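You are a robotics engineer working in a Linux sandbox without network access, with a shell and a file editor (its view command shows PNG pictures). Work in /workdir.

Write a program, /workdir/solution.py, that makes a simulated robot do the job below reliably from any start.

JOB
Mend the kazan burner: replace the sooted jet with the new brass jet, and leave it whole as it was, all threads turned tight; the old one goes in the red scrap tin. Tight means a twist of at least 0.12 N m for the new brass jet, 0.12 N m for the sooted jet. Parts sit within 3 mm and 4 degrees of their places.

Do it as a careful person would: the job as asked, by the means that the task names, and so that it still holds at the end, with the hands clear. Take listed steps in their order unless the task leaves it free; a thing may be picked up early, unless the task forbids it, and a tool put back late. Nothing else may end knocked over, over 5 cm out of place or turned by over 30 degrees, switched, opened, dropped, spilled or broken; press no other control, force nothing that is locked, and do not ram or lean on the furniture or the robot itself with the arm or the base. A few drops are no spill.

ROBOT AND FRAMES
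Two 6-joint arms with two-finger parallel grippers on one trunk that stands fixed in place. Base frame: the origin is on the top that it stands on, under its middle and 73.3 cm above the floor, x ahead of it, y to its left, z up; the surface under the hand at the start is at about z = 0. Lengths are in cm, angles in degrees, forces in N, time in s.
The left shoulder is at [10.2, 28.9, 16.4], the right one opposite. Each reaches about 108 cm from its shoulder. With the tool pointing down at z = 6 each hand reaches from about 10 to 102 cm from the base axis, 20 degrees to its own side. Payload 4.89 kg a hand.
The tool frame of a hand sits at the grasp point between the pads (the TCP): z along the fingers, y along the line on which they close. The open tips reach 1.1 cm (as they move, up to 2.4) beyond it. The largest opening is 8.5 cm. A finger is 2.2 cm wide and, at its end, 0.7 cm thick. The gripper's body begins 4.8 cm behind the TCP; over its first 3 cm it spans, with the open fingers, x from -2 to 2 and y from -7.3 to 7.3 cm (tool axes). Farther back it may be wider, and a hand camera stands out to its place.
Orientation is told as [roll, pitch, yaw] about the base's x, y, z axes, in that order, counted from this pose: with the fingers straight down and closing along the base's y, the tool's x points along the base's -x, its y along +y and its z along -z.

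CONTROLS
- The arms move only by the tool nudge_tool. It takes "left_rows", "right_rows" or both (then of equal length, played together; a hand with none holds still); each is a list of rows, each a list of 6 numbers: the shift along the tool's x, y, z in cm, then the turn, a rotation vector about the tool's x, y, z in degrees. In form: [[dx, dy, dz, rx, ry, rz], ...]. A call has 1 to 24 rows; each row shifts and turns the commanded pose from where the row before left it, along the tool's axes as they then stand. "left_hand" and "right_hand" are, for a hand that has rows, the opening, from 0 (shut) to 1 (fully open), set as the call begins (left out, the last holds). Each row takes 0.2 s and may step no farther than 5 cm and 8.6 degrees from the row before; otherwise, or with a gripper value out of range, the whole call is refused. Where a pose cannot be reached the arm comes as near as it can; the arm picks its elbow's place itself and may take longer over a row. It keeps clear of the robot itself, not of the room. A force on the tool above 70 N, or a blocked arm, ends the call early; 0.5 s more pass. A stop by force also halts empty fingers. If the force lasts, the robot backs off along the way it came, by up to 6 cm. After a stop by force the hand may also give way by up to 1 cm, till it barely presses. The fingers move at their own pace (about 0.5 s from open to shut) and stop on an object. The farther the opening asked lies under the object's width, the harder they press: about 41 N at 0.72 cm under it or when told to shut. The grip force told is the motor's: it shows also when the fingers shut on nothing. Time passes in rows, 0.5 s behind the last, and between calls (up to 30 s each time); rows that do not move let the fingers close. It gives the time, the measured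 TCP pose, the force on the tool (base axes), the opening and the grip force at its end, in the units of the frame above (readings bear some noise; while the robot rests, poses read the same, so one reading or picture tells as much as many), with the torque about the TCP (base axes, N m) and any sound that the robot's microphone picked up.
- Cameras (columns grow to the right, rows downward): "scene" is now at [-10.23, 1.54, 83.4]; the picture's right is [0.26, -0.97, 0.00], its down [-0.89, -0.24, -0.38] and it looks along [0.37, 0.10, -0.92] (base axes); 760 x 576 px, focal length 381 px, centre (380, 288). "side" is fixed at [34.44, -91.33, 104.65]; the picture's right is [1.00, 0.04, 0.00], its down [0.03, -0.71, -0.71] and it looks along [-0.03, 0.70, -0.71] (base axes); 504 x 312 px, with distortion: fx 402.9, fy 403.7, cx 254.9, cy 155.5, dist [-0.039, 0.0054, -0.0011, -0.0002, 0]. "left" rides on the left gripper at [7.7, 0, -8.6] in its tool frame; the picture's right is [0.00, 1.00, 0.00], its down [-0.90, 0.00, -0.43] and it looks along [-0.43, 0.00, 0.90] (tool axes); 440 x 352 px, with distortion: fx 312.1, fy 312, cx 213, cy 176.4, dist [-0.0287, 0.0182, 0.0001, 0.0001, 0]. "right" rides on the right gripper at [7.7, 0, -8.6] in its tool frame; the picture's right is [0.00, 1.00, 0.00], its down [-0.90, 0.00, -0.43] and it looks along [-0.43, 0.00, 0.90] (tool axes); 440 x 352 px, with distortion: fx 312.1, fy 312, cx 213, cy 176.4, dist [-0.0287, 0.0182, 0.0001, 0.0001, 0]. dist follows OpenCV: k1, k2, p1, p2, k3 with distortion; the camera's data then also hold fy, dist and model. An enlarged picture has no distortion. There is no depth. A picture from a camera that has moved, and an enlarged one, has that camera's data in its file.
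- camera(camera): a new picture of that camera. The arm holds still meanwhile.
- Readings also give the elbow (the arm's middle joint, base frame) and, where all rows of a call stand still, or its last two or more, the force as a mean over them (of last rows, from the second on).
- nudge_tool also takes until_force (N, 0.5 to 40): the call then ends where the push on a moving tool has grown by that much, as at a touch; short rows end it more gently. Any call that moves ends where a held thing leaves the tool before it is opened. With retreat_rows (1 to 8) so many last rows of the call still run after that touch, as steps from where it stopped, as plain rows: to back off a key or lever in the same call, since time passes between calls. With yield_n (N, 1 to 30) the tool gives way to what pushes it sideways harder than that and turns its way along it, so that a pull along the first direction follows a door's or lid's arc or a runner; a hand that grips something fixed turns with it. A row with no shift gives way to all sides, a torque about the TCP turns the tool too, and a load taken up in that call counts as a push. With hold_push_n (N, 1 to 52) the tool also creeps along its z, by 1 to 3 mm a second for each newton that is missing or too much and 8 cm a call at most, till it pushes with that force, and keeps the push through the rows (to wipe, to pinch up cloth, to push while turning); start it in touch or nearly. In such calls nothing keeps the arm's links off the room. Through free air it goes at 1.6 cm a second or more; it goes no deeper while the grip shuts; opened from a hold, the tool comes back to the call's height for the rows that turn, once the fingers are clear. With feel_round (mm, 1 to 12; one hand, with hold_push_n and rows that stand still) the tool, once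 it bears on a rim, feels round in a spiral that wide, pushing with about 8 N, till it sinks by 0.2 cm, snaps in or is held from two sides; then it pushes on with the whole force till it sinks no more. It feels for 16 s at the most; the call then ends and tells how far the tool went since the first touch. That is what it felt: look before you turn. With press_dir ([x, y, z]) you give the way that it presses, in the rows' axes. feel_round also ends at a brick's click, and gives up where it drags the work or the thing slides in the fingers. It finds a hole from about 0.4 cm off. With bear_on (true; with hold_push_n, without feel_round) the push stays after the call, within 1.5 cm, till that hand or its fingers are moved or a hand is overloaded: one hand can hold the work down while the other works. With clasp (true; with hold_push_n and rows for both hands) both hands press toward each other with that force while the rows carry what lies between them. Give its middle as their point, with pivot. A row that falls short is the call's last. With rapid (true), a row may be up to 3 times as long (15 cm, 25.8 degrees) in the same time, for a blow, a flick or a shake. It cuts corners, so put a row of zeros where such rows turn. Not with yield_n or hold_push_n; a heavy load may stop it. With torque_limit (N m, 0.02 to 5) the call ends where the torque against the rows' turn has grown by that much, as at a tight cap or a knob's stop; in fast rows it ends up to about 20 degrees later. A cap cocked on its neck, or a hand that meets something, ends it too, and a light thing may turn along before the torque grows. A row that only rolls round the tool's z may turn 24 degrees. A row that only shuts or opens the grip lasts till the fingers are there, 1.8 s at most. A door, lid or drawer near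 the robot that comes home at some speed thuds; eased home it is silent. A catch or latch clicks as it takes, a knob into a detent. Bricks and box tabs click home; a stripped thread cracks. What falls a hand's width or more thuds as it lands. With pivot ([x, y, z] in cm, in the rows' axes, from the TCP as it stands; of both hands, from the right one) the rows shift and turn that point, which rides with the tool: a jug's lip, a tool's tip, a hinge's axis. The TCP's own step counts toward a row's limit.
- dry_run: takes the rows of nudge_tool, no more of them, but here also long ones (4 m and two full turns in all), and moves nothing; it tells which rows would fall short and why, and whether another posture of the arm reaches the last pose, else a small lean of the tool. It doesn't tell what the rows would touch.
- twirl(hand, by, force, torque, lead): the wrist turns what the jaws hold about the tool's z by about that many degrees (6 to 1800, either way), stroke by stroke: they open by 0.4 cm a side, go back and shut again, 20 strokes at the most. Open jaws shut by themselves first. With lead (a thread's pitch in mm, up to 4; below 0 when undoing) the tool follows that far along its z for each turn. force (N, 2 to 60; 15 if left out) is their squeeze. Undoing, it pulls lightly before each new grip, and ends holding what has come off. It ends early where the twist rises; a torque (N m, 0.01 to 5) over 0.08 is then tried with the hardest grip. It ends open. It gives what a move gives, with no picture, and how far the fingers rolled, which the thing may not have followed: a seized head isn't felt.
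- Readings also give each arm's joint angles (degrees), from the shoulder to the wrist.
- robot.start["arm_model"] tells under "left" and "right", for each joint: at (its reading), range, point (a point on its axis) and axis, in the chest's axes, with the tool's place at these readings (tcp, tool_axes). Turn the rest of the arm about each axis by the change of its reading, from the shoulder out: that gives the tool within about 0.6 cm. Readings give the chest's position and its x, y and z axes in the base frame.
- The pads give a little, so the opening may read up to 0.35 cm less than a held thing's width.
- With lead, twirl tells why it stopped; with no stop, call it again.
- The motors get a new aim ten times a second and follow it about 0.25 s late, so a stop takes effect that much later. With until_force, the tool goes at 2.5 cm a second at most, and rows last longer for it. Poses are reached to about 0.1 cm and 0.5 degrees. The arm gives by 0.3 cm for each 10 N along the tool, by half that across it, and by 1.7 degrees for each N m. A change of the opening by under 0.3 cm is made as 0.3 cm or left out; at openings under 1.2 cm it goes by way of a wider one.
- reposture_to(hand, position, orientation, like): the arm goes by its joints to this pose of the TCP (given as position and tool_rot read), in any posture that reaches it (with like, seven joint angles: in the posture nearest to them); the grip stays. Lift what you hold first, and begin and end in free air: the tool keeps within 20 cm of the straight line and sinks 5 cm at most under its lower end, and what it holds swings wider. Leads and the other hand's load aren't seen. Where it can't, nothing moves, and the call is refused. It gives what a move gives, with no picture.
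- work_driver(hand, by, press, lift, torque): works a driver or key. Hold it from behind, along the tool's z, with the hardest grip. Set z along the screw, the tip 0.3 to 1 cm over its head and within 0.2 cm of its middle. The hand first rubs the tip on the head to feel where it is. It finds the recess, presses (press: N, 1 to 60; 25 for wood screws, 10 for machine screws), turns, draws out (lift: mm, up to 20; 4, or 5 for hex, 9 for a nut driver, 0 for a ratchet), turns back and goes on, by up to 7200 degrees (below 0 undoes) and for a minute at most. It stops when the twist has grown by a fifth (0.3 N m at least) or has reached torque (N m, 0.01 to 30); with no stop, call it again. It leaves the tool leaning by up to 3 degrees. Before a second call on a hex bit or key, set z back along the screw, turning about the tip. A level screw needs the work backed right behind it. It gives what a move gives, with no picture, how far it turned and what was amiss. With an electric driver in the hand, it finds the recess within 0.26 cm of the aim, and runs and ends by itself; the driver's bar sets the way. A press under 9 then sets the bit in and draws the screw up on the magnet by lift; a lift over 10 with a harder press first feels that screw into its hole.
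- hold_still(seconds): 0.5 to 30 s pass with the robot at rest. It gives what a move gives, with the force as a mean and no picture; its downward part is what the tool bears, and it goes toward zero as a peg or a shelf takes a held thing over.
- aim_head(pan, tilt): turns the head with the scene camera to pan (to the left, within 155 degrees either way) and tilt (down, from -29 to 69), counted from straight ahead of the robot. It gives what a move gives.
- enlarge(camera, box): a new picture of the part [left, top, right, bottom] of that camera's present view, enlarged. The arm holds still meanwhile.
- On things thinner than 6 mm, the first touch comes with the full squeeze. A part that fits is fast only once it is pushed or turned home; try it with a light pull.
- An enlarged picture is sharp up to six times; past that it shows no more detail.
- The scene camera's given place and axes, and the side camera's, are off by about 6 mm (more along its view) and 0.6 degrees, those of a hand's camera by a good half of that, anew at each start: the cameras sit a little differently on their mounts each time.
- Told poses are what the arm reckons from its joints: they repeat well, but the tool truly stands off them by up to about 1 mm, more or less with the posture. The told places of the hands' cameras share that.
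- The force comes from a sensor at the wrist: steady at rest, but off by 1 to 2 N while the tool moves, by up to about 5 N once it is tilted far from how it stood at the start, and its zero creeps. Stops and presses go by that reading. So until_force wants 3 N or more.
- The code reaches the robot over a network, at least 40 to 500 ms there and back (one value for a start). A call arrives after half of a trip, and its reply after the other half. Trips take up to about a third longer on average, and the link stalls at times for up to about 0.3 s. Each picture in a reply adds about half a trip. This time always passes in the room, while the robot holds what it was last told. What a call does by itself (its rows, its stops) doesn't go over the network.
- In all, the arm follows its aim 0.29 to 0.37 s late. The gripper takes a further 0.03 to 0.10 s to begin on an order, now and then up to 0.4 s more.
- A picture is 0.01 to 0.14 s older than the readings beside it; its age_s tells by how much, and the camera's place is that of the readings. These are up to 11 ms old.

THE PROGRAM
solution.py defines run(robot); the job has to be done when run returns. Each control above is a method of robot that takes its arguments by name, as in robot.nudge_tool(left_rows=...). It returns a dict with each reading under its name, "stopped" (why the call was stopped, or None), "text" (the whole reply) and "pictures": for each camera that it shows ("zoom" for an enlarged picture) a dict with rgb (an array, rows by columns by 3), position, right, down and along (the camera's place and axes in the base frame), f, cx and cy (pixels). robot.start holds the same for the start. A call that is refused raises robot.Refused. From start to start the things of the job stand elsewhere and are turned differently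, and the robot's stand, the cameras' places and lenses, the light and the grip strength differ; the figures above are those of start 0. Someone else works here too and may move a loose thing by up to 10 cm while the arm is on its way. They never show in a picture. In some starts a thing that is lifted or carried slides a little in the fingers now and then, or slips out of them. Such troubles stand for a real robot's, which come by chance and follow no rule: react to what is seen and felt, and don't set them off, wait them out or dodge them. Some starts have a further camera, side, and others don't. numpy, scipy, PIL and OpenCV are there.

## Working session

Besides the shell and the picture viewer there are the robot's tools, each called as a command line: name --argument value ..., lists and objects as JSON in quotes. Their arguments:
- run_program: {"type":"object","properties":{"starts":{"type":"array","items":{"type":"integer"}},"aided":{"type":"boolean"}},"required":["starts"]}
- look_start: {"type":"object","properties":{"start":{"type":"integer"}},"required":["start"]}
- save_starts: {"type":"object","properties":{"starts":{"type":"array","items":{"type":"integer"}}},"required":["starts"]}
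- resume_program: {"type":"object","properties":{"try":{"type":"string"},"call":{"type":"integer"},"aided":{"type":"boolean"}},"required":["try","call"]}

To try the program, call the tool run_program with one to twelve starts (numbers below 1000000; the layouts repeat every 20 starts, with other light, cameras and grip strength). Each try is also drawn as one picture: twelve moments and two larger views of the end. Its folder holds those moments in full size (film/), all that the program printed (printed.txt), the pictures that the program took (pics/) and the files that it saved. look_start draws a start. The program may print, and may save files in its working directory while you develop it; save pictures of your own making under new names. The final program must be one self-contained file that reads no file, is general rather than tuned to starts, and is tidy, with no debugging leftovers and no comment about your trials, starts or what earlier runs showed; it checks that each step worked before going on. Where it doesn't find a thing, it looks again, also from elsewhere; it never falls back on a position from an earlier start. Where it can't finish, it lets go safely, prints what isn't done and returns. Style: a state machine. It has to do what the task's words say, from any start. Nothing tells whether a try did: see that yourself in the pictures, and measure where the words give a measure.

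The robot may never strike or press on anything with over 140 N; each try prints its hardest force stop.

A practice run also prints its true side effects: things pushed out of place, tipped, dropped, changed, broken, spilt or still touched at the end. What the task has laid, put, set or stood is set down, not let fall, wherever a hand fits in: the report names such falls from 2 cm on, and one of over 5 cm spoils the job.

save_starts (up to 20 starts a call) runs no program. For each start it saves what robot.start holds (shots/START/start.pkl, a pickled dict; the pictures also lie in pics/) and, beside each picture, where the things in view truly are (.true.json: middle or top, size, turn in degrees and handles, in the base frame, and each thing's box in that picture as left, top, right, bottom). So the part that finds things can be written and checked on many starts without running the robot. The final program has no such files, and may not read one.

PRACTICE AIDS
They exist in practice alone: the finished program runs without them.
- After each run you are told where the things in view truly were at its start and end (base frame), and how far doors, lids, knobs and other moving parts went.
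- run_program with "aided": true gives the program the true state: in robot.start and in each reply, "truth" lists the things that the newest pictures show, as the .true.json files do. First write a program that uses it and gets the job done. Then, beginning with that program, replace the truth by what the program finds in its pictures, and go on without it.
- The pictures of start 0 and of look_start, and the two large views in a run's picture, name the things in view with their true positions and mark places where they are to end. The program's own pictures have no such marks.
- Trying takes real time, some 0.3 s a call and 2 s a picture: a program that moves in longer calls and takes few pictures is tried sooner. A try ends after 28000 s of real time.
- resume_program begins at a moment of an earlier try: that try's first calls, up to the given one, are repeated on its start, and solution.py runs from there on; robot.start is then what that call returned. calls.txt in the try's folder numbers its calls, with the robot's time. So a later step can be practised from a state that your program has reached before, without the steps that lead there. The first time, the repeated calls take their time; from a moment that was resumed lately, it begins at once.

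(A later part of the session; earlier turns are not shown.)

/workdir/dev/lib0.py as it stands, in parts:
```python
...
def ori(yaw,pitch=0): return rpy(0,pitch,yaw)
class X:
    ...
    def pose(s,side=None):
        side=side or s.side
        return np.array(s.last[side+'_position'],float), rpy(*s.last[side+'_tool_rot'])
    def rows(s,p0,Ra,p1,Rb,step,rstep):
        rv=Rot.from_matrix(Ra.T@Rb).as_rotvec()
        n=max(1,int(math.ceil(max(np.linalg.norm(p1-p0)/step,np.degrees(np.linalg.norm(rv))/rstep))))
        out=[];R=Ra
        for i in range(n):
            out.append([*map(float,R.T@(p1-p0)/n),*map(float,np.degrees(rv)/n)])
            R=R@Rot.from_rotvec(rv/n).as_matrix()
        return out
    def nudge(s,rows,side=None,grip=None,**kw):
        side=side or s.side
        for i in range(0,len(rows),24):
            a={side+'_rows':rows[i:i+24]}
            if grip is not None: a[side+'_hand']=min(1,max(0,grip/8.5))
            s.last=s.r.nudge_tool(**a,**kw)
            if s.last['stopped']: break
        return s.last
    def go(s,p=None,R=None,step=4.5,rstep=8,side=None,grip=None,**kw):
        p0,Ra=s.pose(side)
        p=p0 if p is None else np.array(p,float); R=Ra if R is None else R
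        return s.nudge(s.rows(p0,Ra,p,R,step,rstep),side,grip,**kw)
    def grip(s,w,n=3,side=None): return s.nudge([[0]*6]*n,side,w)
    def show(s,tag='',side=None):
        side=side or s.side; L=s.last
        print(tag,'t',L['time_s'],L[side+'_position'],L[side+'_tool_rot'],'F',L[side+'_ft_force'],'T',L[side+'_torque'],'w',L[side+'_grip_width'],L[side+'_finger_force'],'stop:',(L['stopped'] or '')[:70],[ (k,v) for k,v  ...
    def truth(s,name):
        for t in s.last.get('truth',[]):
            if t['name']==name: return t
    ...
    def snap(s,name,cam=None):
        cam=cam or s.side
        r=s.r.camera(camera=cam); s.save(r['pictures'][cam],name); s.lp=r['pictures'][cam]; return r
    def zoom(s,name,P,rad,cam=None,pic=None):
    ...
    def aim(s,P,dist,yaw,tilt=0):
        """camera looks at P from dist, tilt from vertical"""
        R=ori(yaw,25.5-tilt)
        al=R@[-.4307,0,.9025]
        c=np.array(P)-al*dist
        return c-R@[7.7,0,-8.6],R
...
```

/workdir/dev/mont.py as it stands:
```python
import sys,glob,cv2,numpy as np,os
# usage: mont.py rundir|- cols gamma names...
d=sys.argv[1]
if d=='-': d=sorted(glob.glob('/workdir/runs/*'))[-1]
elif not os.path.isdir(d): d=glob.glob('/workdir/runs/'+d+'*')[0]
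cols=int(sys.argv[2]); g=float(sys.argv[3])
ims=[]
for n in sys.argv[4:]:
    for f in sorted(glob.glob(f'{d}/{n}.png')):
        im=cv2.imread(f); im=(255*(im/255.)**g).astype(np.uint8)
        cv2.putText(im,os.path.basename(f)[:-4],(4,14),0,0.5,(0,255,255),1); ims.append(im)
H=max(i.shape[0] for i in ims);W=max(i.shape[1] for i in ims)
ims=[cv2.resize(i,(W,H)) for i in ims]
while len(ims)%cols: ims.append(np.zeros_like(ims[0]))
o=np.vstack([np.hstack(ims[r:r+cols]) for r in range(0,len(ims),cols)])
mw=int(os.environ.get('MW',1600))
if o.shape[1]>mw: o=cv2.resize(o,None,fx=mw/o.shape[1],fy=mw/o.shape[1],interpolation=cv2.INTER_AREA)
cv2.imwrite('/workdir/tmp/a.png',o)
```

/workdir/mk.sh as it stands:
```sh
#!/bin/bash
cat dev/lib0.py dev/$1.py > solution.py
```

View /workdir/tmp/a.png

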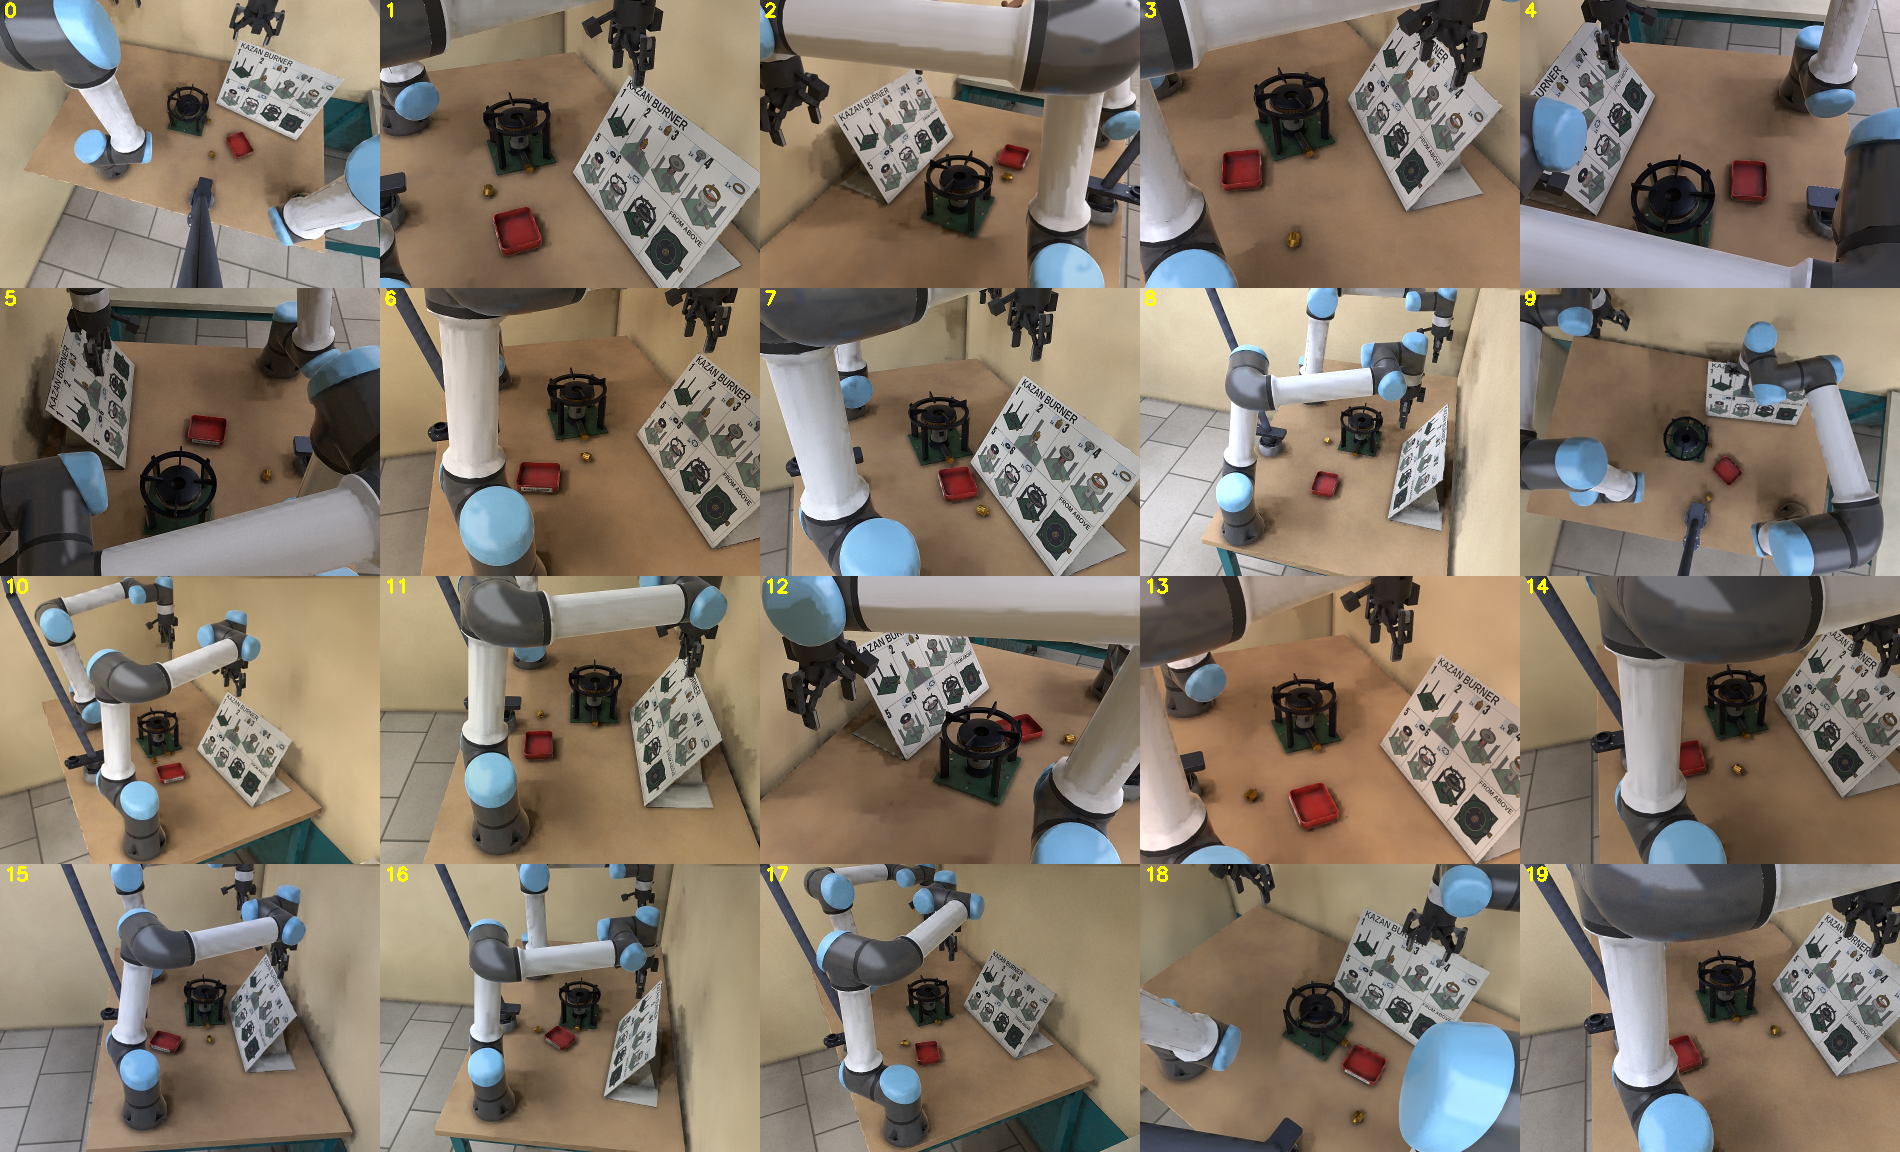

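```bash
cd /workdir; cat > dev/e14.py <<'E'
LOG=open('log.txt','w')
def log(*a): print(*a,file=LOG,flush=True)
def T(x,name):
    for cam in ('left','scene','right'):
        r=x.r.camera(camera=cam)
        for t in r['truth']:
            if name in t['name']: return t
def path(x,pts,step,**kw):
    p,R=x.pose(); rows=[]
    for q in pts:
        q=np.array(q,float); rows+=x.rows(p,R,q,R,step,8); p=q
    return x.nudge(rows,**kw)
# name, r, h, open, seat z, clear foot z, clear distance
PARTS=[('support',6.45,2.7,6.6,11.8,13.7,19),('cap',3.4,2.15,5.2,11.1,13.6,12),('flame ring',4.55,2.5,2.2,10.0,13.6,12),('head',3.6,7.0,5.4,3.0,8.6,12)]
def move(x,part,a,b,B):
    name,r,h,wo,_,zc,dc=part
    o=np.array([0,r,h]); G=a+o; D=b+o
    x.go([G[0],G[1],max(20,x.pose()[0][2])],ori(0),grip=wo); x.go(G+[0,0,4]); x.go(G+[0,0,4])
    x.go(G,step=.6,until_force=5)
    if x.last['stopped']: log('   descent stopped',name,x.pose()[0]-G)
    x.grip(0,3); t0=x.last['time_s']; w=x.last['left_grip_width']
    s=b if a[2]>1 else a
    u=(s-B)*[1,1,0]; u/=np.linalg.norm(u)
    pts=[B+[0,0,zc],B+u*dc+[0,0,zc],B+u*(dc+3)+[0,0,1.5],s+[0,0,1.5]]
    if a[2]<1: pts=pts[::-1]+[b+[0,0,1.5 if name!='head' else 5]]
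    path(x,[q+o for q in pts],3)
    if not x.last['stopped']:
        x.go(D+[0,0,-.8],step=.4,until_force=9)
    if 'left the tool' in (x.last['stopped'] or ''):
        at=x.pose()[0]-o-B; tt=x.last['time_s']-t0
        x.grip(wo); x.go(x.pose()[0]*[1,1,0]+[0,0,26]); x.r.hold_still(seconds=2); t=T(x,name)
        log('DROP',name,'up' if a[2]<1 else 'down','at',np.round(at,1),'->',t and (np.round(np.array(t['centre'])-B,1),t['tilt'],t['foot_top_z']))
        if t:
            p,R=x.aim(t['centre'],36,0,0); x.go(p,R,grip=8.5); x.snap('drop%d'%int(x.last['time_s']))
        return t
    dz=x.pose()[0][2]-D[2]; tt=x.last['time_s']-t0
    x.grip(wo); x.go([D[0],D[1],max(20,D[2]+5)]); t=T(x,name)
    log(name,'w',w,'held %.1f'%tt,'dz %.2f'%dz,t and (np.round(np.array(t['centre'])[:2]-b[:2],1),t['foot_top_z'][0],t['yaw'],t['tilt']))
    return t
def run(robot):
    x=X(robot)
    B=np.array(x.truth('burner head')['centre']); B[2]=0
    x.go(x.pose('right')[0]*[1,1,0]+[0,0,44],side='right'); x.go([38,-48,44],ori(0),side='right')
    x.go(x.pose()[0]*[1,1,0]+[0,0,36]); x.go(B+[0,0,36],ori(0))
    spots=[np.array(s+(0.,)) for s in [(B[0]+8,B[1]+47),(B[0]+20,B[1]+30),(B[0]+2,B[1]+30),(B[0],B[1]+16)]]
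    spots[0][1]=min(spots[0][1],58)
    for P,s,n in zip(PARTS,spots,[1,3,3,13]):
        seat=B+[0,0,P[4]]; a=seat; k=0
        while True:
            b=s if a[2]>1 else seat
            t=move(x,P,a,b,B); k+=1
            if t is None or t['tilt']>3: return
            a=np.array(t['centre']); a[2]=t['foot_top_z'][0]
            if P[0]=='support' and abs((t['yaw']+45)%90-45)>5: return
            if k>=n and np.linalg.norm(a-s)<2: break
            if k>n+4: return
    log('done')
E
./mk.sh e14
```

```text
(no output)
```

run_program --starts '[1,2,6,7,8,14,23,24,25,26,27,28]' --aided true

```text
start 1: the program ran to its end; ended at 164 s after 105 calls; force stops 1, the hardest at 94 N; side effects: none; picture: runs/018_start1/film.png
truly, at the start (base frame, cm): burner head middle [37.0, 15.0, 6.9], turned -90.0 degrees; brass flame ring middle [37.0, 15.0, 10.9], turned -90.0 degrees; flame cap middle [37.0, 15.0, 11.8], turned -90.0 degrees; kazan support ring middle [37.0, 15.0, 13.5], turned -90.0 degrees; new brass jet middle [25.0, 0.0, 1.2], turned -105.0 degrees; gorelka scrap top [29.0, -15.0, 0.4], turned -90.0 degrees; leaflet middle [60.0, -19.1, 13.3], turned -84.0 degrees; red scrap tin middle [29.0, -15.0, 1.3], turned -90.0 degrees
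truly, at the end (base frame, cm): burner head middle [37.0, 15.0, 6.9], turned -90.0 degrees; brass flame ring middle [37.0, 15.1, 10.9], turned -90.0 degrees; flame cap middle [46.4, 30.0, 0.7], turned -18.0 degrees; kazan support ring middle [45.0, 58.0, 1.7], turned -90.0 degrees; new brass jet middle [25.0, 0.0, 1.2], turned -105.0 degrees; sooted jet middle [37.0, 15.0, 6.1], turned -90.0 degrees; gorelka scrap top [29.0, -15.0, 0.4], turned -90.0 degrees

start 2: the program ran to its end; ended at 213 s after 108 calls; force stops 1, the hardest at 75 N; side effects: none; picture: runs/018_start2/film.png
truly, at the start (base frame, cm): burner head middle [37.0, 15.0, 6.9], turned -90.0 degrees; brass flame ring middle [37.0, 15.0, 10.9], turned -90.0 degrees; flame cap middle [37.0, 15.0, 11.8], turned -90.0 degrees; kazan support ring middle [37.0, 15.0, 13.5], turned -90.0 degrees; new brass jet middle [27.5, -3.7, 1.2], turned 153.0 degrees; gorelka scrap top [29.0, -15.0, 0.4], turned -90.0 degrees; leaflet middle [65.1, 1.1, 13.3], turned -93.0 degrees
truly, at the end (base frame, cm): burner head middle [37.2, 13.3, 7.9], turned -73.0 degrees; brass flame ring middle [37.2, 11.4, 11.4], turned -76.0 degrees; flame cap middle [28.2, 39.8, 0.7], turned 176.0 degrees; kazan support ring middle [45.0, 58.1, 1.7], turned -90.0 degrees; new brass jet middle [27.5, -3.7, 1.2], turned 153.0 degrees; gorelka scrap top [29.0, -15.0, 0.4], turned -90.0 degrees; leaflet middle [65.1, 1.1, 13.3], turned -93.0 degrees; red scrap tin middle [29.0, -15.0, 1.3], turned -90.0 degrees

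start 6: the program ran to its end; ended at 40 s after 23 calls; force stops 1, the hardest at 114 N; side effects: none; picture: runs/018_start6/film.png
truly, at the start (base frame, cm): burner head middle [32.0, 10.0, 6.9], turned -90.0 degrees; brass flame ring middle [32.0, 10.0, 10.9], turned -90.0 degrees; flame cap middle [32.0, 10.0, 11.8], turned -90.0 degrees; kazan support ring middle [32.0, 10.0, 13.5], turned -90.0 degrees; new brass jet middle [30.3, -8.5, 1.2], turned 135.0 degrees; gorelka scrap top [16.0, -14.0, 0.4], turned -15.0 degrees; leaflet middle [59.1, -21.8, 13.3], turned -88.0 degrees
truly, at the end (base frame, cm): burner head middle [32.0, 10.0, 6.9], turned -90.0 degrees; brass flame ring middle [32.0, 10.0, 10.9], turned -90.0 degrees; flame cap middle [39.2, 17.6, 9.7], turned -108.0 degrees; kazan support ring middle [40.1, 57.1, 1.7], turned -90.0 degrees; new brass jet middle [30.3, -8.5, 1.2], turned 135.0 degrees; gorelka scrap top [16.0, -14.0, 0.4], turned -15.0 degrees

start 7: the program ran to its end; ended at 43 s after 23 calls; force stops 1, the hardest at 145 N; side effects: none; picture: runs/018_start7/film.png
truly, at the start (base frame, cm): burner head middle [32.0, 10.0, 6.9], turned -90.0 degrees; brass flame ring middle [32.0, 10.0, 10.9], turned -90.0 degrees; flame cap middle [32.0, 10.0, 11.8], turned -90.0 degrees; kazan support ring middle [32.0, 10.0, 13.5], turned -90.0 degrees; new brass jet middle [33.5, -21.9, 1.2], turned -52.0 degrees; gorelka scrap top [30.7, -10.4, 0.4], turned -97.0 degrees; leaflet middle [48.8, -22.5, 13.3], turned -87.0 degrees; red scrap tin middle [30.7, -10.4, 1.3], turned -97.0 degrees
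truly, at the end (base frame, cm): burner head middle [32.0, 10.0, 6.9], turned -90.0 degrees; brass flame ring middle [32.0, 10.1, 10.9], turned -90.0 degrees; flame cap middle [39.2, 17.7, 9.7], turned -113.0 degrees; kazan support ring middle [40.0, 57.0, 1.7], turned -90.0 degrees; new brass jet middle [33.5, -21.9, 1.2], turned -52.0 degrees; gorelka scrap top [30.7, -10.4, 0.4], turned -97.0 degrees

start 8: the program ran to its end; ended at 161 s after 106 calls; force stops 0; side effects: none; picture: runs/018_start8/film.png
truly, at the start (base frame, cm): burner head middle [37.0, 15.0, 6.9], turned -90.0 degrees; brass flame ring middle [37.0, 15.0, 10.9], turned -90.0 degrees; flame cap middle [37.0, 15.0, 11.8], turned -90.0 degrees; kazan support ring middle [37.0, 15.0, 13.5], turned -90.0 degrees; new brass jet middle [23.5, 10.2, 1.2], turned -19.0 degrees; gorelka scrap top [29.0, -15.0, 0.4], turned -90.0 degrees; leaflet middle [65.4, -3.5, 13.3], turned -90.0 degrees; red scrap tin middle [29.0, -15.0, 1.3], turned -90.0 degrees
truly, at the end (base frame, cm): burner head middle [36.9, 15.0, 6.9], turned -90.0 degrees; brass flame ring middle [36.9, 15.0, 10.9], turned -90.0 degrees; flame cap middle [42.9, 31.9, 0.7], turned 21.0 degrees; kazan support ring middle [45.1, 58.1, 1.7], turned -90.0 degrees; new brass jet middle [23.5, 10.2, 1.2], turned -19.0 degrees; sooted jet middle [37.0, 15.0, 6.1], turned -90.0 degrees; gorelka scrap top [29.0, -15.0, 0.4], turned -90.0 degrees; leaflet middle [65.4, -3.5, 13.3], turned -90.0 degrees

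start 14: the program ran to its end; ended at 59 s after 35 calls; force stops 1, the hardest at 83 N; side effects: none; picture: runs/018_start14/film.png
truly, at the start (base frame, cm): burner head middle [32.0, 10.0, 6.9], turned -90.0 degrees; brass flame ring middle [32.0, 10.0, 10.9], turned -90.0 degrees; flame cap middle [32.0, 10.0, 11.8], turned -90.0 degrees; kazan support ring middle [32.0, 10.0, 13.5], turned -90.0 degrees; new brass jet middle [25.2, -11.4, 1.2], turned 130.0 degrees; gorelka scrap top [12.9, -4.0, 0.4], turned 88.0 degrees; leaflet middle [57.8, -6.3, 13.3], turned -90.0 degrees
truly, at the end (base frame, cm): burner head middle [32.0, 10.0, 6.9], turned -90.0 degrees; brass flame ring middle [32.0, 10.0, 10.9], turned -90.0 degrees; flame cap middle [34.4, 22.7, 1.1], turned 115.0 degrees; kazan support ring middle [40.1, 57.1, 1.7], turned -90.0 degrees; new brass jet middle [25.2, -11.4, 1.2], turned 130.0 degrees; sooted jet middle [32.0, 10.0, 6.1], turned -90.0 degrees; gorelka scrap top [12.9, -4.0, 0.4], turned 88.0 degrees; red scrap tin middle [12.9, -4.0, 1.3], turned 88.0 degrees; leaflet middle [57.8, -6.3, 13.3], turned -90.0 degrees

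start 23: the program ran to its end; ended at 43 s after 23 calls; force stops 1, the hardest at 140 N; side effects: none; picture: runs/018_start23/film.png
truly, at the start (base frame, cm): burner head middle [37.0, 5.0, 6.9], turned -90.0 degrees; brass flame ring middle [37.0, 5.0, 10.9], turned -90.0 degrees; flame cap middle [37.0, 5.0, 11.8], turned -90.0 degrees; kazan support ring middle [37.0, 5.0, 13.5], turned -90.0 degrees; new brass jet middle [24.5, -27.3, 1.2], turned -119.0 degrees; sooted jet middle [37.0, 5.0, 6.1], turned -90.0 degrees; gorelka scrap top [20.4, -3.8, 0.4], turned 74.0 degrees; leaflet middle [62.7, -10.7, 13.3], turned -99.0 degrees
truly, at the end (base frame, cm): burner head middle [37.0, 5.0, 6.9], turned -90.0 degrees; brass flame ring middle [37.0, 5.0, 10.9], turned -90.0 degrees; flame cap middle [44.0, 12.7, 9.7], turned -47.0 degrees; kazan support ring middle [45.0, 52.0, 1.7], turned -90.0 degrees; new brass jet middle [24.5, -27.3, 1.2], turned -119.0 degrees; sooted jet middle [37.0, 5.0, 6.1], turned -90.0 degrees; gorelka scrap top [20.4, -3.8, 0.4], turned 74.0 degrees

start 24: the program ran to its end; ended at 152 s after 101 calls; force stops 1, the hardest at 96 N; side effects: none; picture: runs/018_start24/film.png
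truly, at the start (base frame, cm): burner head middle [37.0, 5.0, 6.9], turned -90.0 degrees; brass flame ring middle [37.0, 5.0, 10.9], turned -90.0 degrees; flame cap middle [37.0, 5.0, 11.8], turned -90.0 degrees; kazan support ring middle [37.0, 5.0, 13.5], turned -90.0 degrees; new brass jet middle [39.5, -9.8, 1.2], turned 104.0 degrees; gorelka scrap top [20.4, -7.9, 0.4], turned -86.0 degrees; leaflet middle [63.5, -15.4, 13.3], turned -97.0 degrees
truly, at the end (base frame, cm): burner head middle [37.0, 5.0, 6.9], turned -90.0 degrees; brass flame ring middle [37.0, 5.0, 10.9], turned -90.0 degrees; flame cap middle [37.1, 5.0, 11.8], turned -87.0 degrees; kazan support ring middle [45.0, 52.1, 1.7], turned -90.0 degrees; new brass jet middle [39.5, -9.8, 1.2], turned 104.0 degrees; sooted jet middle [37.0, 5.0, 6.1], turned -90.0 degrees; gorelka scrap top [20.4, -7.9, 0.4], turned -86.0 degrees; red scrap tin middle [20.4, -7.9, 1.3], turned -86.0 degrees; leaflet middle [63.5, -15.4, 13.3], turned -97.0 degrees

start 25: the program ran to its end; ended at 64 s after 38 calls; force stops 0; side effects: none; picture: runs/018_start25/film.png
truly, at the start (base frame, cm): burner head middle [37.0, 15.0, 6.9], turned -90.0 degrees; brass flame ring middle [37.0, 15.0, 10.9], turned -90.0 degrees; flame cap middle [37.0, 15.0, 11.8], turned -90.0 degrees; kazan support ring middle [37.0, 15.0, 13.5], turned -90.0 degrees; new brass jet middle [13.4, 4.7, 1.2], turned 82.0 degrees; sooted jet middle [37.0, 15.0, 6.1], turned -90.0 degrees; gorelka scrap top [30.4, -10.1, 0.4], turned 175.0 degrees; leaflet middle [64.3, -15.6, 13.3], turned -85.0 degrees; red scrap tin middle [30.4, -10.1, 1.3], turned 175.0 degrees
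truly, at the end (base frame, cm): burner head middle [37.0, 15.0, 6.9], turned -90.0 degrees; brass flame ring middle [37.0, 15.0, 10.9], turned -90.0 degrees; flame cap middle [36.2, 26.9, 1.1], turned -129.0 degrees; kazan support ring middle [45.0, 58.1, 1.7], turned -90.0 degrees; new brass jet middle [13.4, 4.7, 1.2], turned 82.0 degrees; sooted jet middle [37.0, 15.0, 6.1], turned -90.0 degrees; gorelka scrap top [30.4, -10.1, 0.4], turned 175.0 degrees

start 26: the program ran to its end; ended at 217 s after 109 calls; force stops 1, the hardest at 82 N; side effects: none; picture: runs/018_start26/film.png
truly, at the start (base frame, cm): burner head middle [32.0, 10.0, 6.9], turned -90.0 degrees; brass flame ring middle [32.0, 10.0, 10.9], turned -90.0 degrees; flame cap middle [32.0, 10.0, 11.8], turned -90.0 degrees; kazan support ring middle [32.0, 10.0, 13.5], turned -90.0 degrees; new brass jet middle [30.3, -8.5, 1.2], turned 135.0 degrees; gorelka scrap top [16.0, -14.0, 0.4], turned -15.0 degrees; leaflet middle [59.1, -21.8, 13.3], turned -88.0 degrees
truly, at the end (base frame, cm): burner head middle [44.0, 12.1, 3.9], turned 152.0 degrees; brass flame ring middle [32.1, 10.8, 2.7], turned -65.0 degrees; flame cap middle [51.9, 40.7, 0.7], turned -167.0 degrees; kazan support ring middle [40.3, 57.6, 1.7], turned -89.0 degrees; new brass jet middle [30.3, -8.5, 1.2], turned 135.0 degrees; sooted jet middle [32.0, 10.0, 6.1], turned -90.0 degrees; gorelka scrap top [16.0, -14.0, 0.4], turned -15.0 degrees; red scrap tin middle [16.0, -14.0, 1.3], turned -15.0 degrees

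start 27: the program ran to its end; ended at 42 s after 23 calls; force stops 1, the hardest at 150 N; side effects: none; picture: runs/018_start27/film.png
truly, at the start (base frame, cm): burner head middle [32.0, 10.0, 6.9], turned -90.0 degrees; brass flame ring middle [32.0, 10.0, 10.9], turned -90.0 degrees; flame cap middle [32.0, 10.0, 11.8], turned -90.0 degrees; kazan support ring middle [32.0, 10.0, 13.5], turned -90.0 degrees; new brass jet middle [33.5, -21.9, 1.2], turned -52.0 degrees; gorelka scrap top [30.7, -10.4, 0.4], turned -97.0 degrees; leaflet middle [48.8, -22.5, 13.3], turned -87.0 degrees; red scrap tin middle [30.7, -10.4, 1.3], turned -97.0 degrees
truly, at the end (base frame, cm): burner head middle [32.0, 10.0, 6.9], turned -90.0 degrees; brass flame ring middle [32.0, 10.0, 10.9], turned -90.0 degrees; flame cap middle [39.1, 17.6, 9.7], turned -66.0 degrees; kazan support ring middle [40.0, 57.0, 1.7], turned -90.0 degrees; new brass jet middle [33.5, -21.9, 1.2], turned -52.0 degrees; gorelka scrap top [30.7, -10.4, 0.4], turned -97.0 degrees

start 28: the program ran to its end; ended at 169 s after 104 calls; force stops 0; side effects: none; picture: runs/018_start28/film.png
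truly, at the start (base frame, cm): burner head middle [37.0, 15.0, 6.9], turned -90.0 degrees; brass flame ring middle [37.0, 15.0, 10.9], turned -90.0 degrees; flame cap middle [37.0, 15.0, 11.8], turned -90.0 degrees; kazan support ring middle [37.0, 15.0, 13.5], turned -90.0 degrees; new brass jet middle [23.5, 10.2, 1.2], turned -19.0 degrees; sooted jet middle [37.0, 15.0, 6.1], turned -90.0 degrees; gorelka scrap top [29.0, -15.0, 0.4], turned -90.0 degrees; leaflet middle [65.4, -3.5, 13.3], turned -90.0 degrees; red scrap tin middle [29.0, -15.0, 1.3], turned -90.0 degrees
truly, at the end (base frame, cm): burner head middle [37.0, 15.1, 6.9], turned -90.0 degrees; brass flame ring middle [37.0, 15.2, 10.9], turned -90.0 degrees; flame cap middle [44.3, 30.4, 0.7], turned -88.0 degrees; kazan support ring middle [44.8, 57.8, 1.7], turned -89.0 degrees; new brass jet middle [23.5, 10.2, 1.2], turned -19.0 degrees; sooted jet middle [37.0, 15.0, 6.1], turned -90.0 degrees; gorelka scrap top [29.0, -15.0, 0.4], turned -90.0 degrees; leaflet middle [65.4, -3.5, 13.3], turned -90.0 degrees
```

```bash
cd /workdir; for d in runs/018_*; do echo "== $d"; grep -c held $d/log.txt; grep -E "DROP|stopped" $d/log.txt | cut -c1-200; tail -2 $d/log.txt | cut -c1-150; done; cat runs/018_start24/log.txt | cut -c1-120
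```

```text
== runs/018_start1
3
DROP cap down at [ 7.9 11.9  4.6] -> (array([ 7.8, 19.5,  0.7]), 0, [0.0, 1.3])
DROP cap up at [ 5.1 12.8  6.2] -> (array([ 6.4, 15.7,  0.7]), 0, [0.0, 1.3])
DROP cap down at [ 8.  12.   3.7] -> (array([11.5, 18.4,  0.7]), 0, [0.0, 1.3])
DROP cap up at [ 6.2  9.9 13.4] -> (array([14.4, 20. ,  0.7]), 0, [0.0, 1.3])
DROP cap up at [ 6.9  9.7 13.2] -> (array([11.8, 12.6,  0.7]), 0, [0.0, 1.3])
DROP cap up at [ 8.3  8.8 12.8] -> (array([ 9.4, 15. ,  0.7]), 0, [0.0, 1.3])
DROP cap up at [ 6.9  9.7 13.2] -> (array([11.8, 12.6,  0.7]), 0, [0.0, 1.3])
DROP cap up at [ 8.3  8.8 12.8] -> (array([ 9.4, 15. ,  0.7]), 0, [0.0, 1.3])
== runs/018_start14
2
DROP cap down at [ 7.8 11.6  5.8] -> (array([ 9. , 21.2,  0.7]), 0, [0.0, 1.3])
DROP cap down at [ 7.8 11.6  5.8] -> (array([ 9. , 21.2,  0.7]), 0, [0.0, 1.3])
cap w 3.88 held 2.9 dz 2.56 (array([ 2.4, 12.7]), -0.2, 115.0, 175)
== runs/018_start2
4
DROP cap down at [ 7.7 11.6  6.1] -> (array([ 8.6, 18. ,  0.7]), 0, [0.0, 1.3])
DROP cap up at [ 4.1  8.5 13.5] -> (array([-0.7, 14. ,  0.7]), 0, [0.0, 1.3])
DROP cap up at [-0.7 12.8 10.3] -> (array([-0.8, 14.7,  0.7]), 0, [0.0, 1.3])
DROP cap down at [ 7.7 11.7  5.8] -> (array([ 5.6, 12.9,  0.7]), 1, [0.0, 1.4])
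DROP cap up at [ 1.5  3.6 13.5] -> (array([-8.8, 24.8,  0.7]), 0, [0.0, 1.3])
cap w 0.0 held 17.7 dz -1.08 (array([-8.8, 24.8]), 0.0, 176.0, 0)
cap w 0.0 held 17.7 dz -0.93 (array([-8.8, 24.8]), 0.0, 176.0, 0)
== runs/018_start23
2
support w 5.4 held 7.1 dz 0.31 (array([0., 0.]), 0.0, -90.0, 0)
cap w 3.89 held 2.6 dz 8.81 (array([-13. , -22.3]), 3.7, -47.0, 84)
== runs/018_start24
5
DROP cap down at [ 7.7 11.6  5.8] -> (array([ 7.5, 22.3,  0.7]), 0, [0.0, 1.3])
DROP cap down at [ 7.8 11.6  5.8] -> (array([ 9.5, 17.4,  0.7]), 0, [0.0, 1.3])
DROP cap up at [ 4.3  7.9 13.5] -> (array([ 6.3, 16. ,  0.7]), 0, [0.0, 1.3])
DROP cap down at [ 7.6 11.5  6.2] -> (array([ 8.5, 23.3,  0.7]), 0, [0.0, 1.3])
DROP cap down at [ 7.6 11.5  6.2] -> (array([ 8.5, 23.3,  0.7]), 0, [0.0, 1.3])
cap w 3.89 held 5.5 dz 0.08 (array([0.1, 0. ]), 11.1, -87.0, 0)
== runs/018_start25
1
DROP cap down at [ 7.9 11.6  5.6] -> (array([ 8.4, 18.4,  0.7]), 0, [0.0, 1.3])
DROP cap up at [ 2.7  6.1 13.5] -> (array([-0.8, 11.9,  1.1]), 6, [-0.4, 2.5])
DROP cap down at [ 7.9 11.6  5.6] -> (array([ 8.4, 18.4,  0.7]), 0, [0.0, 1.3])
DROP cap up at [ 2.7  6.1 13.5] -> (array([-0.8, 11.9,  1.1]), 6, [-0.4, 2.5])
== runs/018_start26
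7
DROP cap down at [ 7.8 11.6  5.7] -> (array([10.7, 19.5,  0.7]), 0, [0.0, 1.3])
DROP cap up at [ 4.4  7.7 13.5] -> (array([ 6.2, 31.7,  0.7]), 0, [0.0, 1.3])
   descent stopped cap [-0.01  0.08  0.86]
DROP cap up at [ 3.9 19.7  1.5] -> (array([ 3.8, 21.3,  0.7]), 0, [0.0, 1.3])
flame ring w 1.32 held 6.8 dz 0.97 (array([ 0. , -0.2]), 0.0, -90.0, 0)
flame ring w 0.84 held 6.6 dz -0.82 (array([0.1, 0.8]), 0.5, -65.0, 12)
== runs/018_start27
2
support w 5.56 held 7.1 dz 0.05 (array([0., 0.]), 0.0, -90.0, 0)
cap w 3.88 held 2.3 dz 9.50 (array([-12.9, -22.4]), 3.9, -66.0, 84)
== runs/018_start28
4
DROP cap down at [ 7.7 11.5  6.3] -> (array([ 8.4, 21.9,  0.7]), 0, [0.0, 1.3])
DROP cap down at [ 7.8 11.9  5.2] -> (array([ 7.4, 15.6,  0.7]), 0, [0.0, 1.3])
DROP cap up at [ 2.6  5.4 13.4] -> (array([ 3.2, 30.1,  0.8]), 2, [-0.1, 1.7])
   descent stopped cap [-0.04 -0.06  1.01]
DROP cap down at [ 7.7 11.7  5.7] -> (array([ 0.8, 19.5,  0.7]), 0, [0.0, 1.3])
DROP cap down at [ 7.7 11.6  5.6] -> (array([ 7.3, 15.4,  0.7]), 0, [0.0, 1.3])
cap w 3.89 held 5.2 dz 0.15 (array([0. , 0.1]), 11.1, -66.0, 0)
DROP cap down at [ 7.7 11.6  5.6] -> (array([ 7.3, 15.4,  0.7]), 0, [0.0, 1.3])
== runs/018_start6
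2
support w 5.6 held 7.1 dz 0.02 (array([0.1, 0.1]), 0.0, -90.0, 0)
cap w 3.88 held 2.4 dz 8.87 (array([-12.8, -22.4]), 4.3, -108.0, 84)
== runs/018_start7
2
support w 5.57 held 7.4 dz 0.08 (array([0., 0.]), 0.0, -90.0, 0)
cap w 3.89 held 2.5 dz 9.49 (array([-12.8, -22.3]), 4.2, -113.0, 84)
== runs/018_start8
3
DROP cap down at [ 7.8 11.7  5.1] -> (array([ 6.8, 16.5,  0.7]), 0, [0.0, 1.3])
DROP cap up at [ 1.9  4.5 13.5] -> (array([-1.6, 15.7,  0.7]), 0, [0.0, 1.3])
DROP cap down at [ 7.9 11.9  4.6] -> (array([10.8, 15.2,  0.7]), 0, [0.0, 1.3])
DROP cap up at [ 7.   9.9 12.9] -> (array([ 9.2, 18.9,  0.7]), 0, [0.0, 1.3])
DROP cap up at [ 3.7  8.  13.5] -> (array([ 1.6, 17.8,  0.7]), 0, [0.0, 1.3])
DROP cap down at [ 7.9 12.1  3.9] -> (array([ 5.9, 16.9,  0.7]), 0, [0.0, 1.3])
cap w 3.8 held 4.9 dz 0.16 (array([-0.1,  0.1]), 11.1, -43.0, 0)
DROP cap down at [ 7.9 12.1  3.9] -> (array([ 5.9, 16.9,  0.7]), 0, [0.0, 1.3])
support w 5.4 held 6.6 dz 0.29 (array([0. , 0.1]), 0.0, -90.0, 0)
DROP cap down at [ 7.7 11.6  5.8] -> (array([ 7.5, 22.3,  0.7]), 0, [0.0, 1.3])
cap w 3.89 held 5.3 dz 0.10 (array([0., 0.]), 11.1, -155.0, 0)
DROP cap down at [ 7.8 11.6  5.8] -> (array([ 9.5, 17.4,  0.7]), 0, [0.0, 1.3])
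DROP cap up at [ 4.3  7.9 13.5] -> (array([ 6.3, 16. ,  0.7]), 0, [0.0, 1.3])
cap w 3.89 held 2.5 dz 2.61 (array([ 4.8, 19.9]), 0.0, 1.0, 0)
cap w 3.89 held 5.1 dz 0.07 (array([0., 0.]), 11.1, 2.0, 0)
DROP cap down at [ 7.6 11.5  6.2] -> (array([ 8.5, 23.3,  0.7]), 0, [0.0, 1.3])
cap w 3.89 held 5.5 dz 0.08 (array([0.1, 0. ]), 11.1, -87.0, 0)
```

```bash
cd /workdir; cat > dev/e15.py <<'E'
def T(x,name):
    for cam in ('left','scene','right'):
        r=x.r.camera(camera=cam)
        for t in r['truth']:
            if name in t['name']: return t
PARTS=[('head',3.6,7.0,5.4,(52,32)),('flame ring',4.55,2.6,2.2,(36,41.9)),('cap',3.4,2.3,5.2,(36,56.2)),('support',6.45,2.5,6.6,(55,52))]
def run(robot):
    x=X(robot); y=X(robot,'right'); TR={}
    def sync(a,b): b.last=a.last
    y.go(y.pose()[0]*[1,1,0]+[0,0,46]); P=np.array([36,30,33.])
    p,R=y.aim(P,32,90,90); y.go([p[0],p[1]-10,46],ori(90)); y.go(p,R); y.go(p,R); y.show('right'); sync(y,x)
    for name,r,h,wo,s in PARTS:
        x.go([s[0],s[1]+r,24],ori(0),grip=wo); t=T(x,name)
        G=np.array([*t['centre'][:2],0])+[0,r,h]
        x.go(G+[0,0,4]); x.go(G+[0,0,4]); x.go(G,step=.6,until_force=5); x.grip(0,3)
        x.go(G*[1,1,0]+[0,0,24],step=2); Q=P+[0,0,h-2]
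        x.go(Q+[r,0,0],ori(-90),step=2.5); x.go(Q+[r,0,0],ori(-90)); sync(x,y)
        k=name.split()[0]
        y.zoom('s_'+k,P+[0,0,1.5 if k=='head' else -1],10 if k=='support' else 6.2); TR[k]=(x.pose(),T(x,name)); x.snap('h_'+k)
        x.go(G*[1,1,0]+[0,0,24],ori(0),step=2.5); x.go(G+[0,0,2],step=2); x.go(G-[0,0,.8],step=.4,until_force=9); x.grip(wo); x.go(G*[1,1,0]+[0,0,24])
    for yaw in (-90,0):
        for w in (8.5,5.2,3.6,0):
            x.go(P+[0,0,-5],ori(yaw),grip=w); x.go(P+[0,0,-5],ori(yaw)); sync(x,y); n='g%d_%d'%(-yaw,w*10)
            y.zoom(n,P,10); TR[n]=(x.pose(),x.last['left_grip_width'])
            if yaw==0: break
    pickle.dump(TR,open('tr.pkl','wb'))
    y.go([38,-40,46],ori(0)); sync(y,x)
    B=np.array([37,15,6.])
    for k,(yaw,tilt) in enumerate([(-90,60),(-45,60),(-70,50)]):
        p,R=x.aim(B,36,yaw,tilt); x.go(p+[0,0,8],R,grip=8.5); x.go(p,R,step=2); x.go(p,R); x.show(k); x.zoom('b%d'%k,B,11)
E
./mk.sh e15
```

```text
(no output)
```

resume_program --try "009_start1" --call 60 --aided true

```text
start 1: the program ran to its end; ended at 256 s after 100 calls; force stops 0; side effects: none; picture: runs/019_start1/film.png
truly, at the start (base frame, cm): burner head middle [37.0, 15.0, 6.9], turned -90.0 degrees; brass flame ring middle [37.0, 15.0, 10.9], turned -90.0 degrees; flame cap middle [37.0, 15.0, 11.8], turned -90.0 degrees; kazan support ring middle [37.0, 15.0, 13.5], turned -90.0 degrees; new brass jet middle [25.0, 0.0, 1.2], turned -105.0 degrees; gorelka scrap top [29.0, -15.0, 0.4], turned -90.0 degrees; leaflet middle [60.0, -19.1, 13.3], turned -84.0 degrees; red scrap tin middle [29.0, -15.0, 1.3], turned -90.0 degrees
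truly, at the end (base frame, cm): burner head middle [62.3, 34.5, 4.0], turned 126.0 degrees; brass flame ring middle [35.3, 37.9, 0.9], turned -112.0 degrees; flame cap middle [36.0, 56.2, 0.7], turned -90.0 degrees; kazan support ring middle [55.1, 51.9, 1.7], turned -90.0 degrees; new brass jet middle [25.0, 0.0, 1.2], turned -105.0 degrees; sooted jet middle [37.0, 15.0, 6.1], turned -90.0 degrees; gorelka scrap top [29.0, -15.0, 0.4], turned -90.0 degrees
right t 114.3 [36.05, 9.07, 36.25] [-0.4, -64.6, 90.6] F [-1.5, -0.6, -0.1] T [-0.01, -0.12, -0.17] w 8.53 0.0 stop:  []
0 t 248.4 [36.98, 34.92, 21.2] [-0.5, -34.3, -90.0] F [-0.5, 1.8, 2.5] T [0.07, -0.05, 0.05] w 8.53 0.0 stop:  []
1 t 251.8 [30.25, 32.2, 25.08] [-0.5, -34.5, -68.3] F [0.6, 1.2, 2.1] T [0.1, 0.14, -0.06] w 8.53 0.1 stop:  []
2 t 255.9 [31.2, 31.04, 24.54] [0.1, -24.4, -69.8] F [0.1, 1.1, 1.3] T [-0.01, 0.01, -0.02] w 8.53 0.0 stop:  []
```

```bash
cd /workdir; grep -n "left the tool" runs/019_start1/calls.txt | cut -c1-200; python3 dev/mont.py - 4 0.7 's_*' 'h_*' 'g*' 'b?'
```

```text
(no output)
```

View /workdir/tmp/a.png

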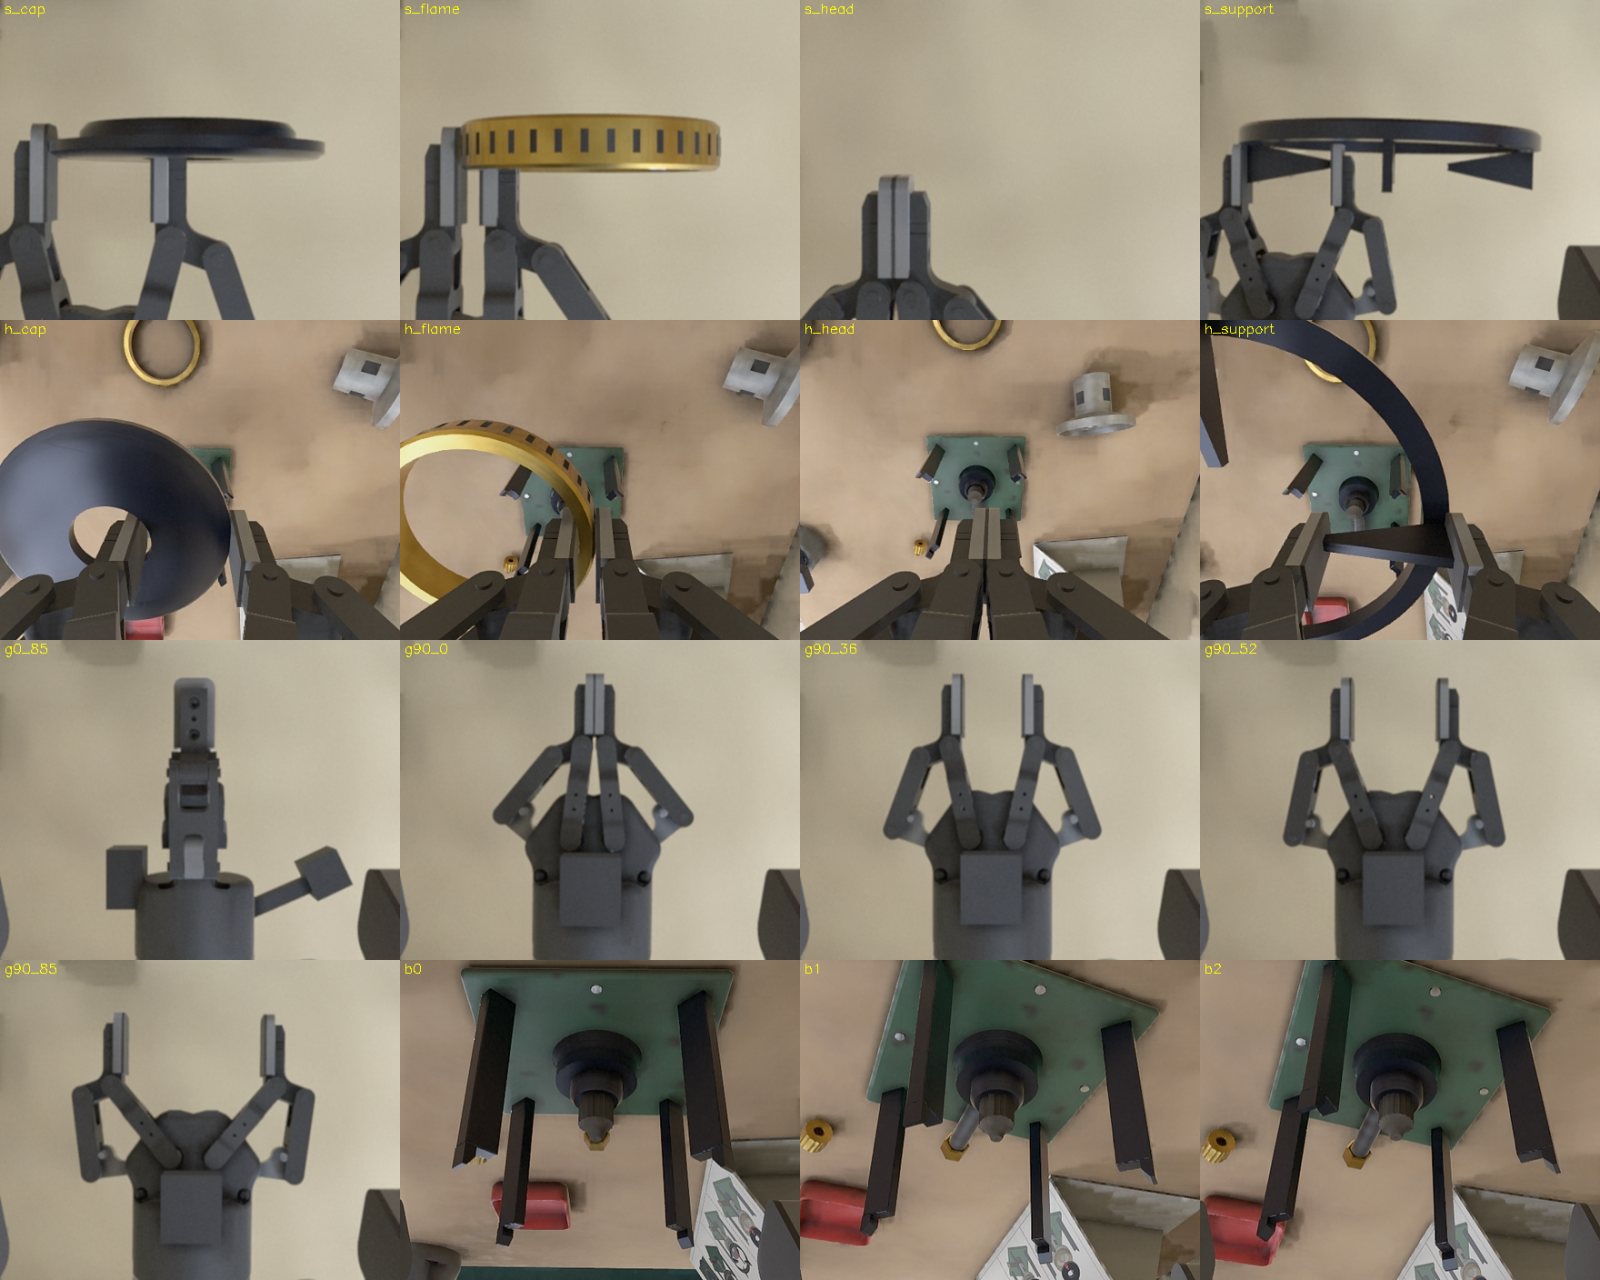

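```bash
cd /workdir; cat > dev/rect.py <<'E'
import pickle,cv2,numpy as np
def load(f): return pickle.load(open(f,'rb'))
def rect(pic,O,ex,ey,xr,yr,s=40,g=.7,grid=True):
    xs=np.arange(xr[0],xr[1],1/s); ys=np.arange(yr[1],yr[0],-1/s)
    P=np.array(O)+xs[None,:,None]*np.array(ex)+ys[:,None,None]*np.array(ey)-pic['position']
    z=P@pic['along']; u=pic['cx']+pic['f']*(P@pic['right'])/z; v=pic['cy']+pic['f']*(P@pic['down'])/z
    im=cv2.remap(pic['rgb'][...,::-1].copy(),u.astype('f4'),v.astype('f4'),cv2.INTER_CUBIC)
    im=(255*(im/255.)**g).astype('u1'); o=im.copy()
    if grid:
        for a in range(int(np.ceil(xr[0])),int(xr[1])+1):
            X=int(round((a-xr[0])*s)); cv2.line(o,(X,0),(X,o.shape[0]),(0,255,255) if a else (0,0,255),1); cv2.putText(im,str(a),(X+2,12),0,.4,(255,255,255),1)
        for a in range(int(np.ceil(yr[0])),int(yr[1])+1):
            Y=int(round((yr[1]-a)*s)); cv2.line(o,(0,Y),(o.shape[1],Y),(0,255,255) if a else (0,0,255),1); cv2.putText(im,str(a),(2,Y-2),0,.4,(255,255,255),1)
    return cv2.addWeighted(im,.75,o,.25,0)
def stack(rows):
    rs=[]
    for r in rows:
        H=max(i.shape[0] for i in r); rs.append(np.hstack([np.pad(i,((0,H-i.shape[0]),(0,4),(0,0))) for i in r]))
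    W=max(i.shape[1] for i in rs)
    cv2.imwrite('/workdir/tmp/a.png',np.vstack([np.pad(i,((0,4),(0,W-i.shape[1]),(0,0))) for i in rs]))
E
python3 - <<'E'
import sys; sys.path.insert(0,'dev')
from rect import *
d='runs/019_start1/'; TR=load(d+'tr.pkl'); ims=[]
for k,R in (('cap',6),('flame',6),('support',10)):
    (p,Rm),t=TR[k]; print(k,p,t['centre'],t['foot_top_z'],t['tilt'])
    O=[*t['centre'][:2],t['foot_top_z'][0]]
    ims.append(rect(load(d+f's_{k}.pkl'),O,[1,0,0],[0,0,1],(-R,R),(-1,4.2 if k=='support' else 2.8),60 if R<7 else 72))
g=[]
for n in ('g90_0','g90_36','g90_85','g0_85'):
    (p,Rm),w=TR[n]; print(n,p,w)
    g.append(rect(load(d+n+'.pkl'),p,[1,0,0],[0,0,1],(-8,8) if n!='g0_85' else (-11,6),(-3,14),23))
stack([ims[:2],ims[2:],g])
E
```

```text
cap [39.38 30.02 33.32] [36.1, 30.0, 31.7] [31.0, 32.3] 0
flame [40.55 30.07 33.59] [36.0, 30.0, 31.9] [31.0, 32.8] 0
support [42.51 30.05 33.48] [36.2, 30.1, 32.4] [30.4, 34.3] 1
g90_0 [35.95 29.96 28.07] 0.0
g90_36 [36.08 30.02 27.96] 3.64
g90_85 [35.98 30.05 27.96] 8.53
g0_85 [35.94 30.02 28.02] 8.53
```

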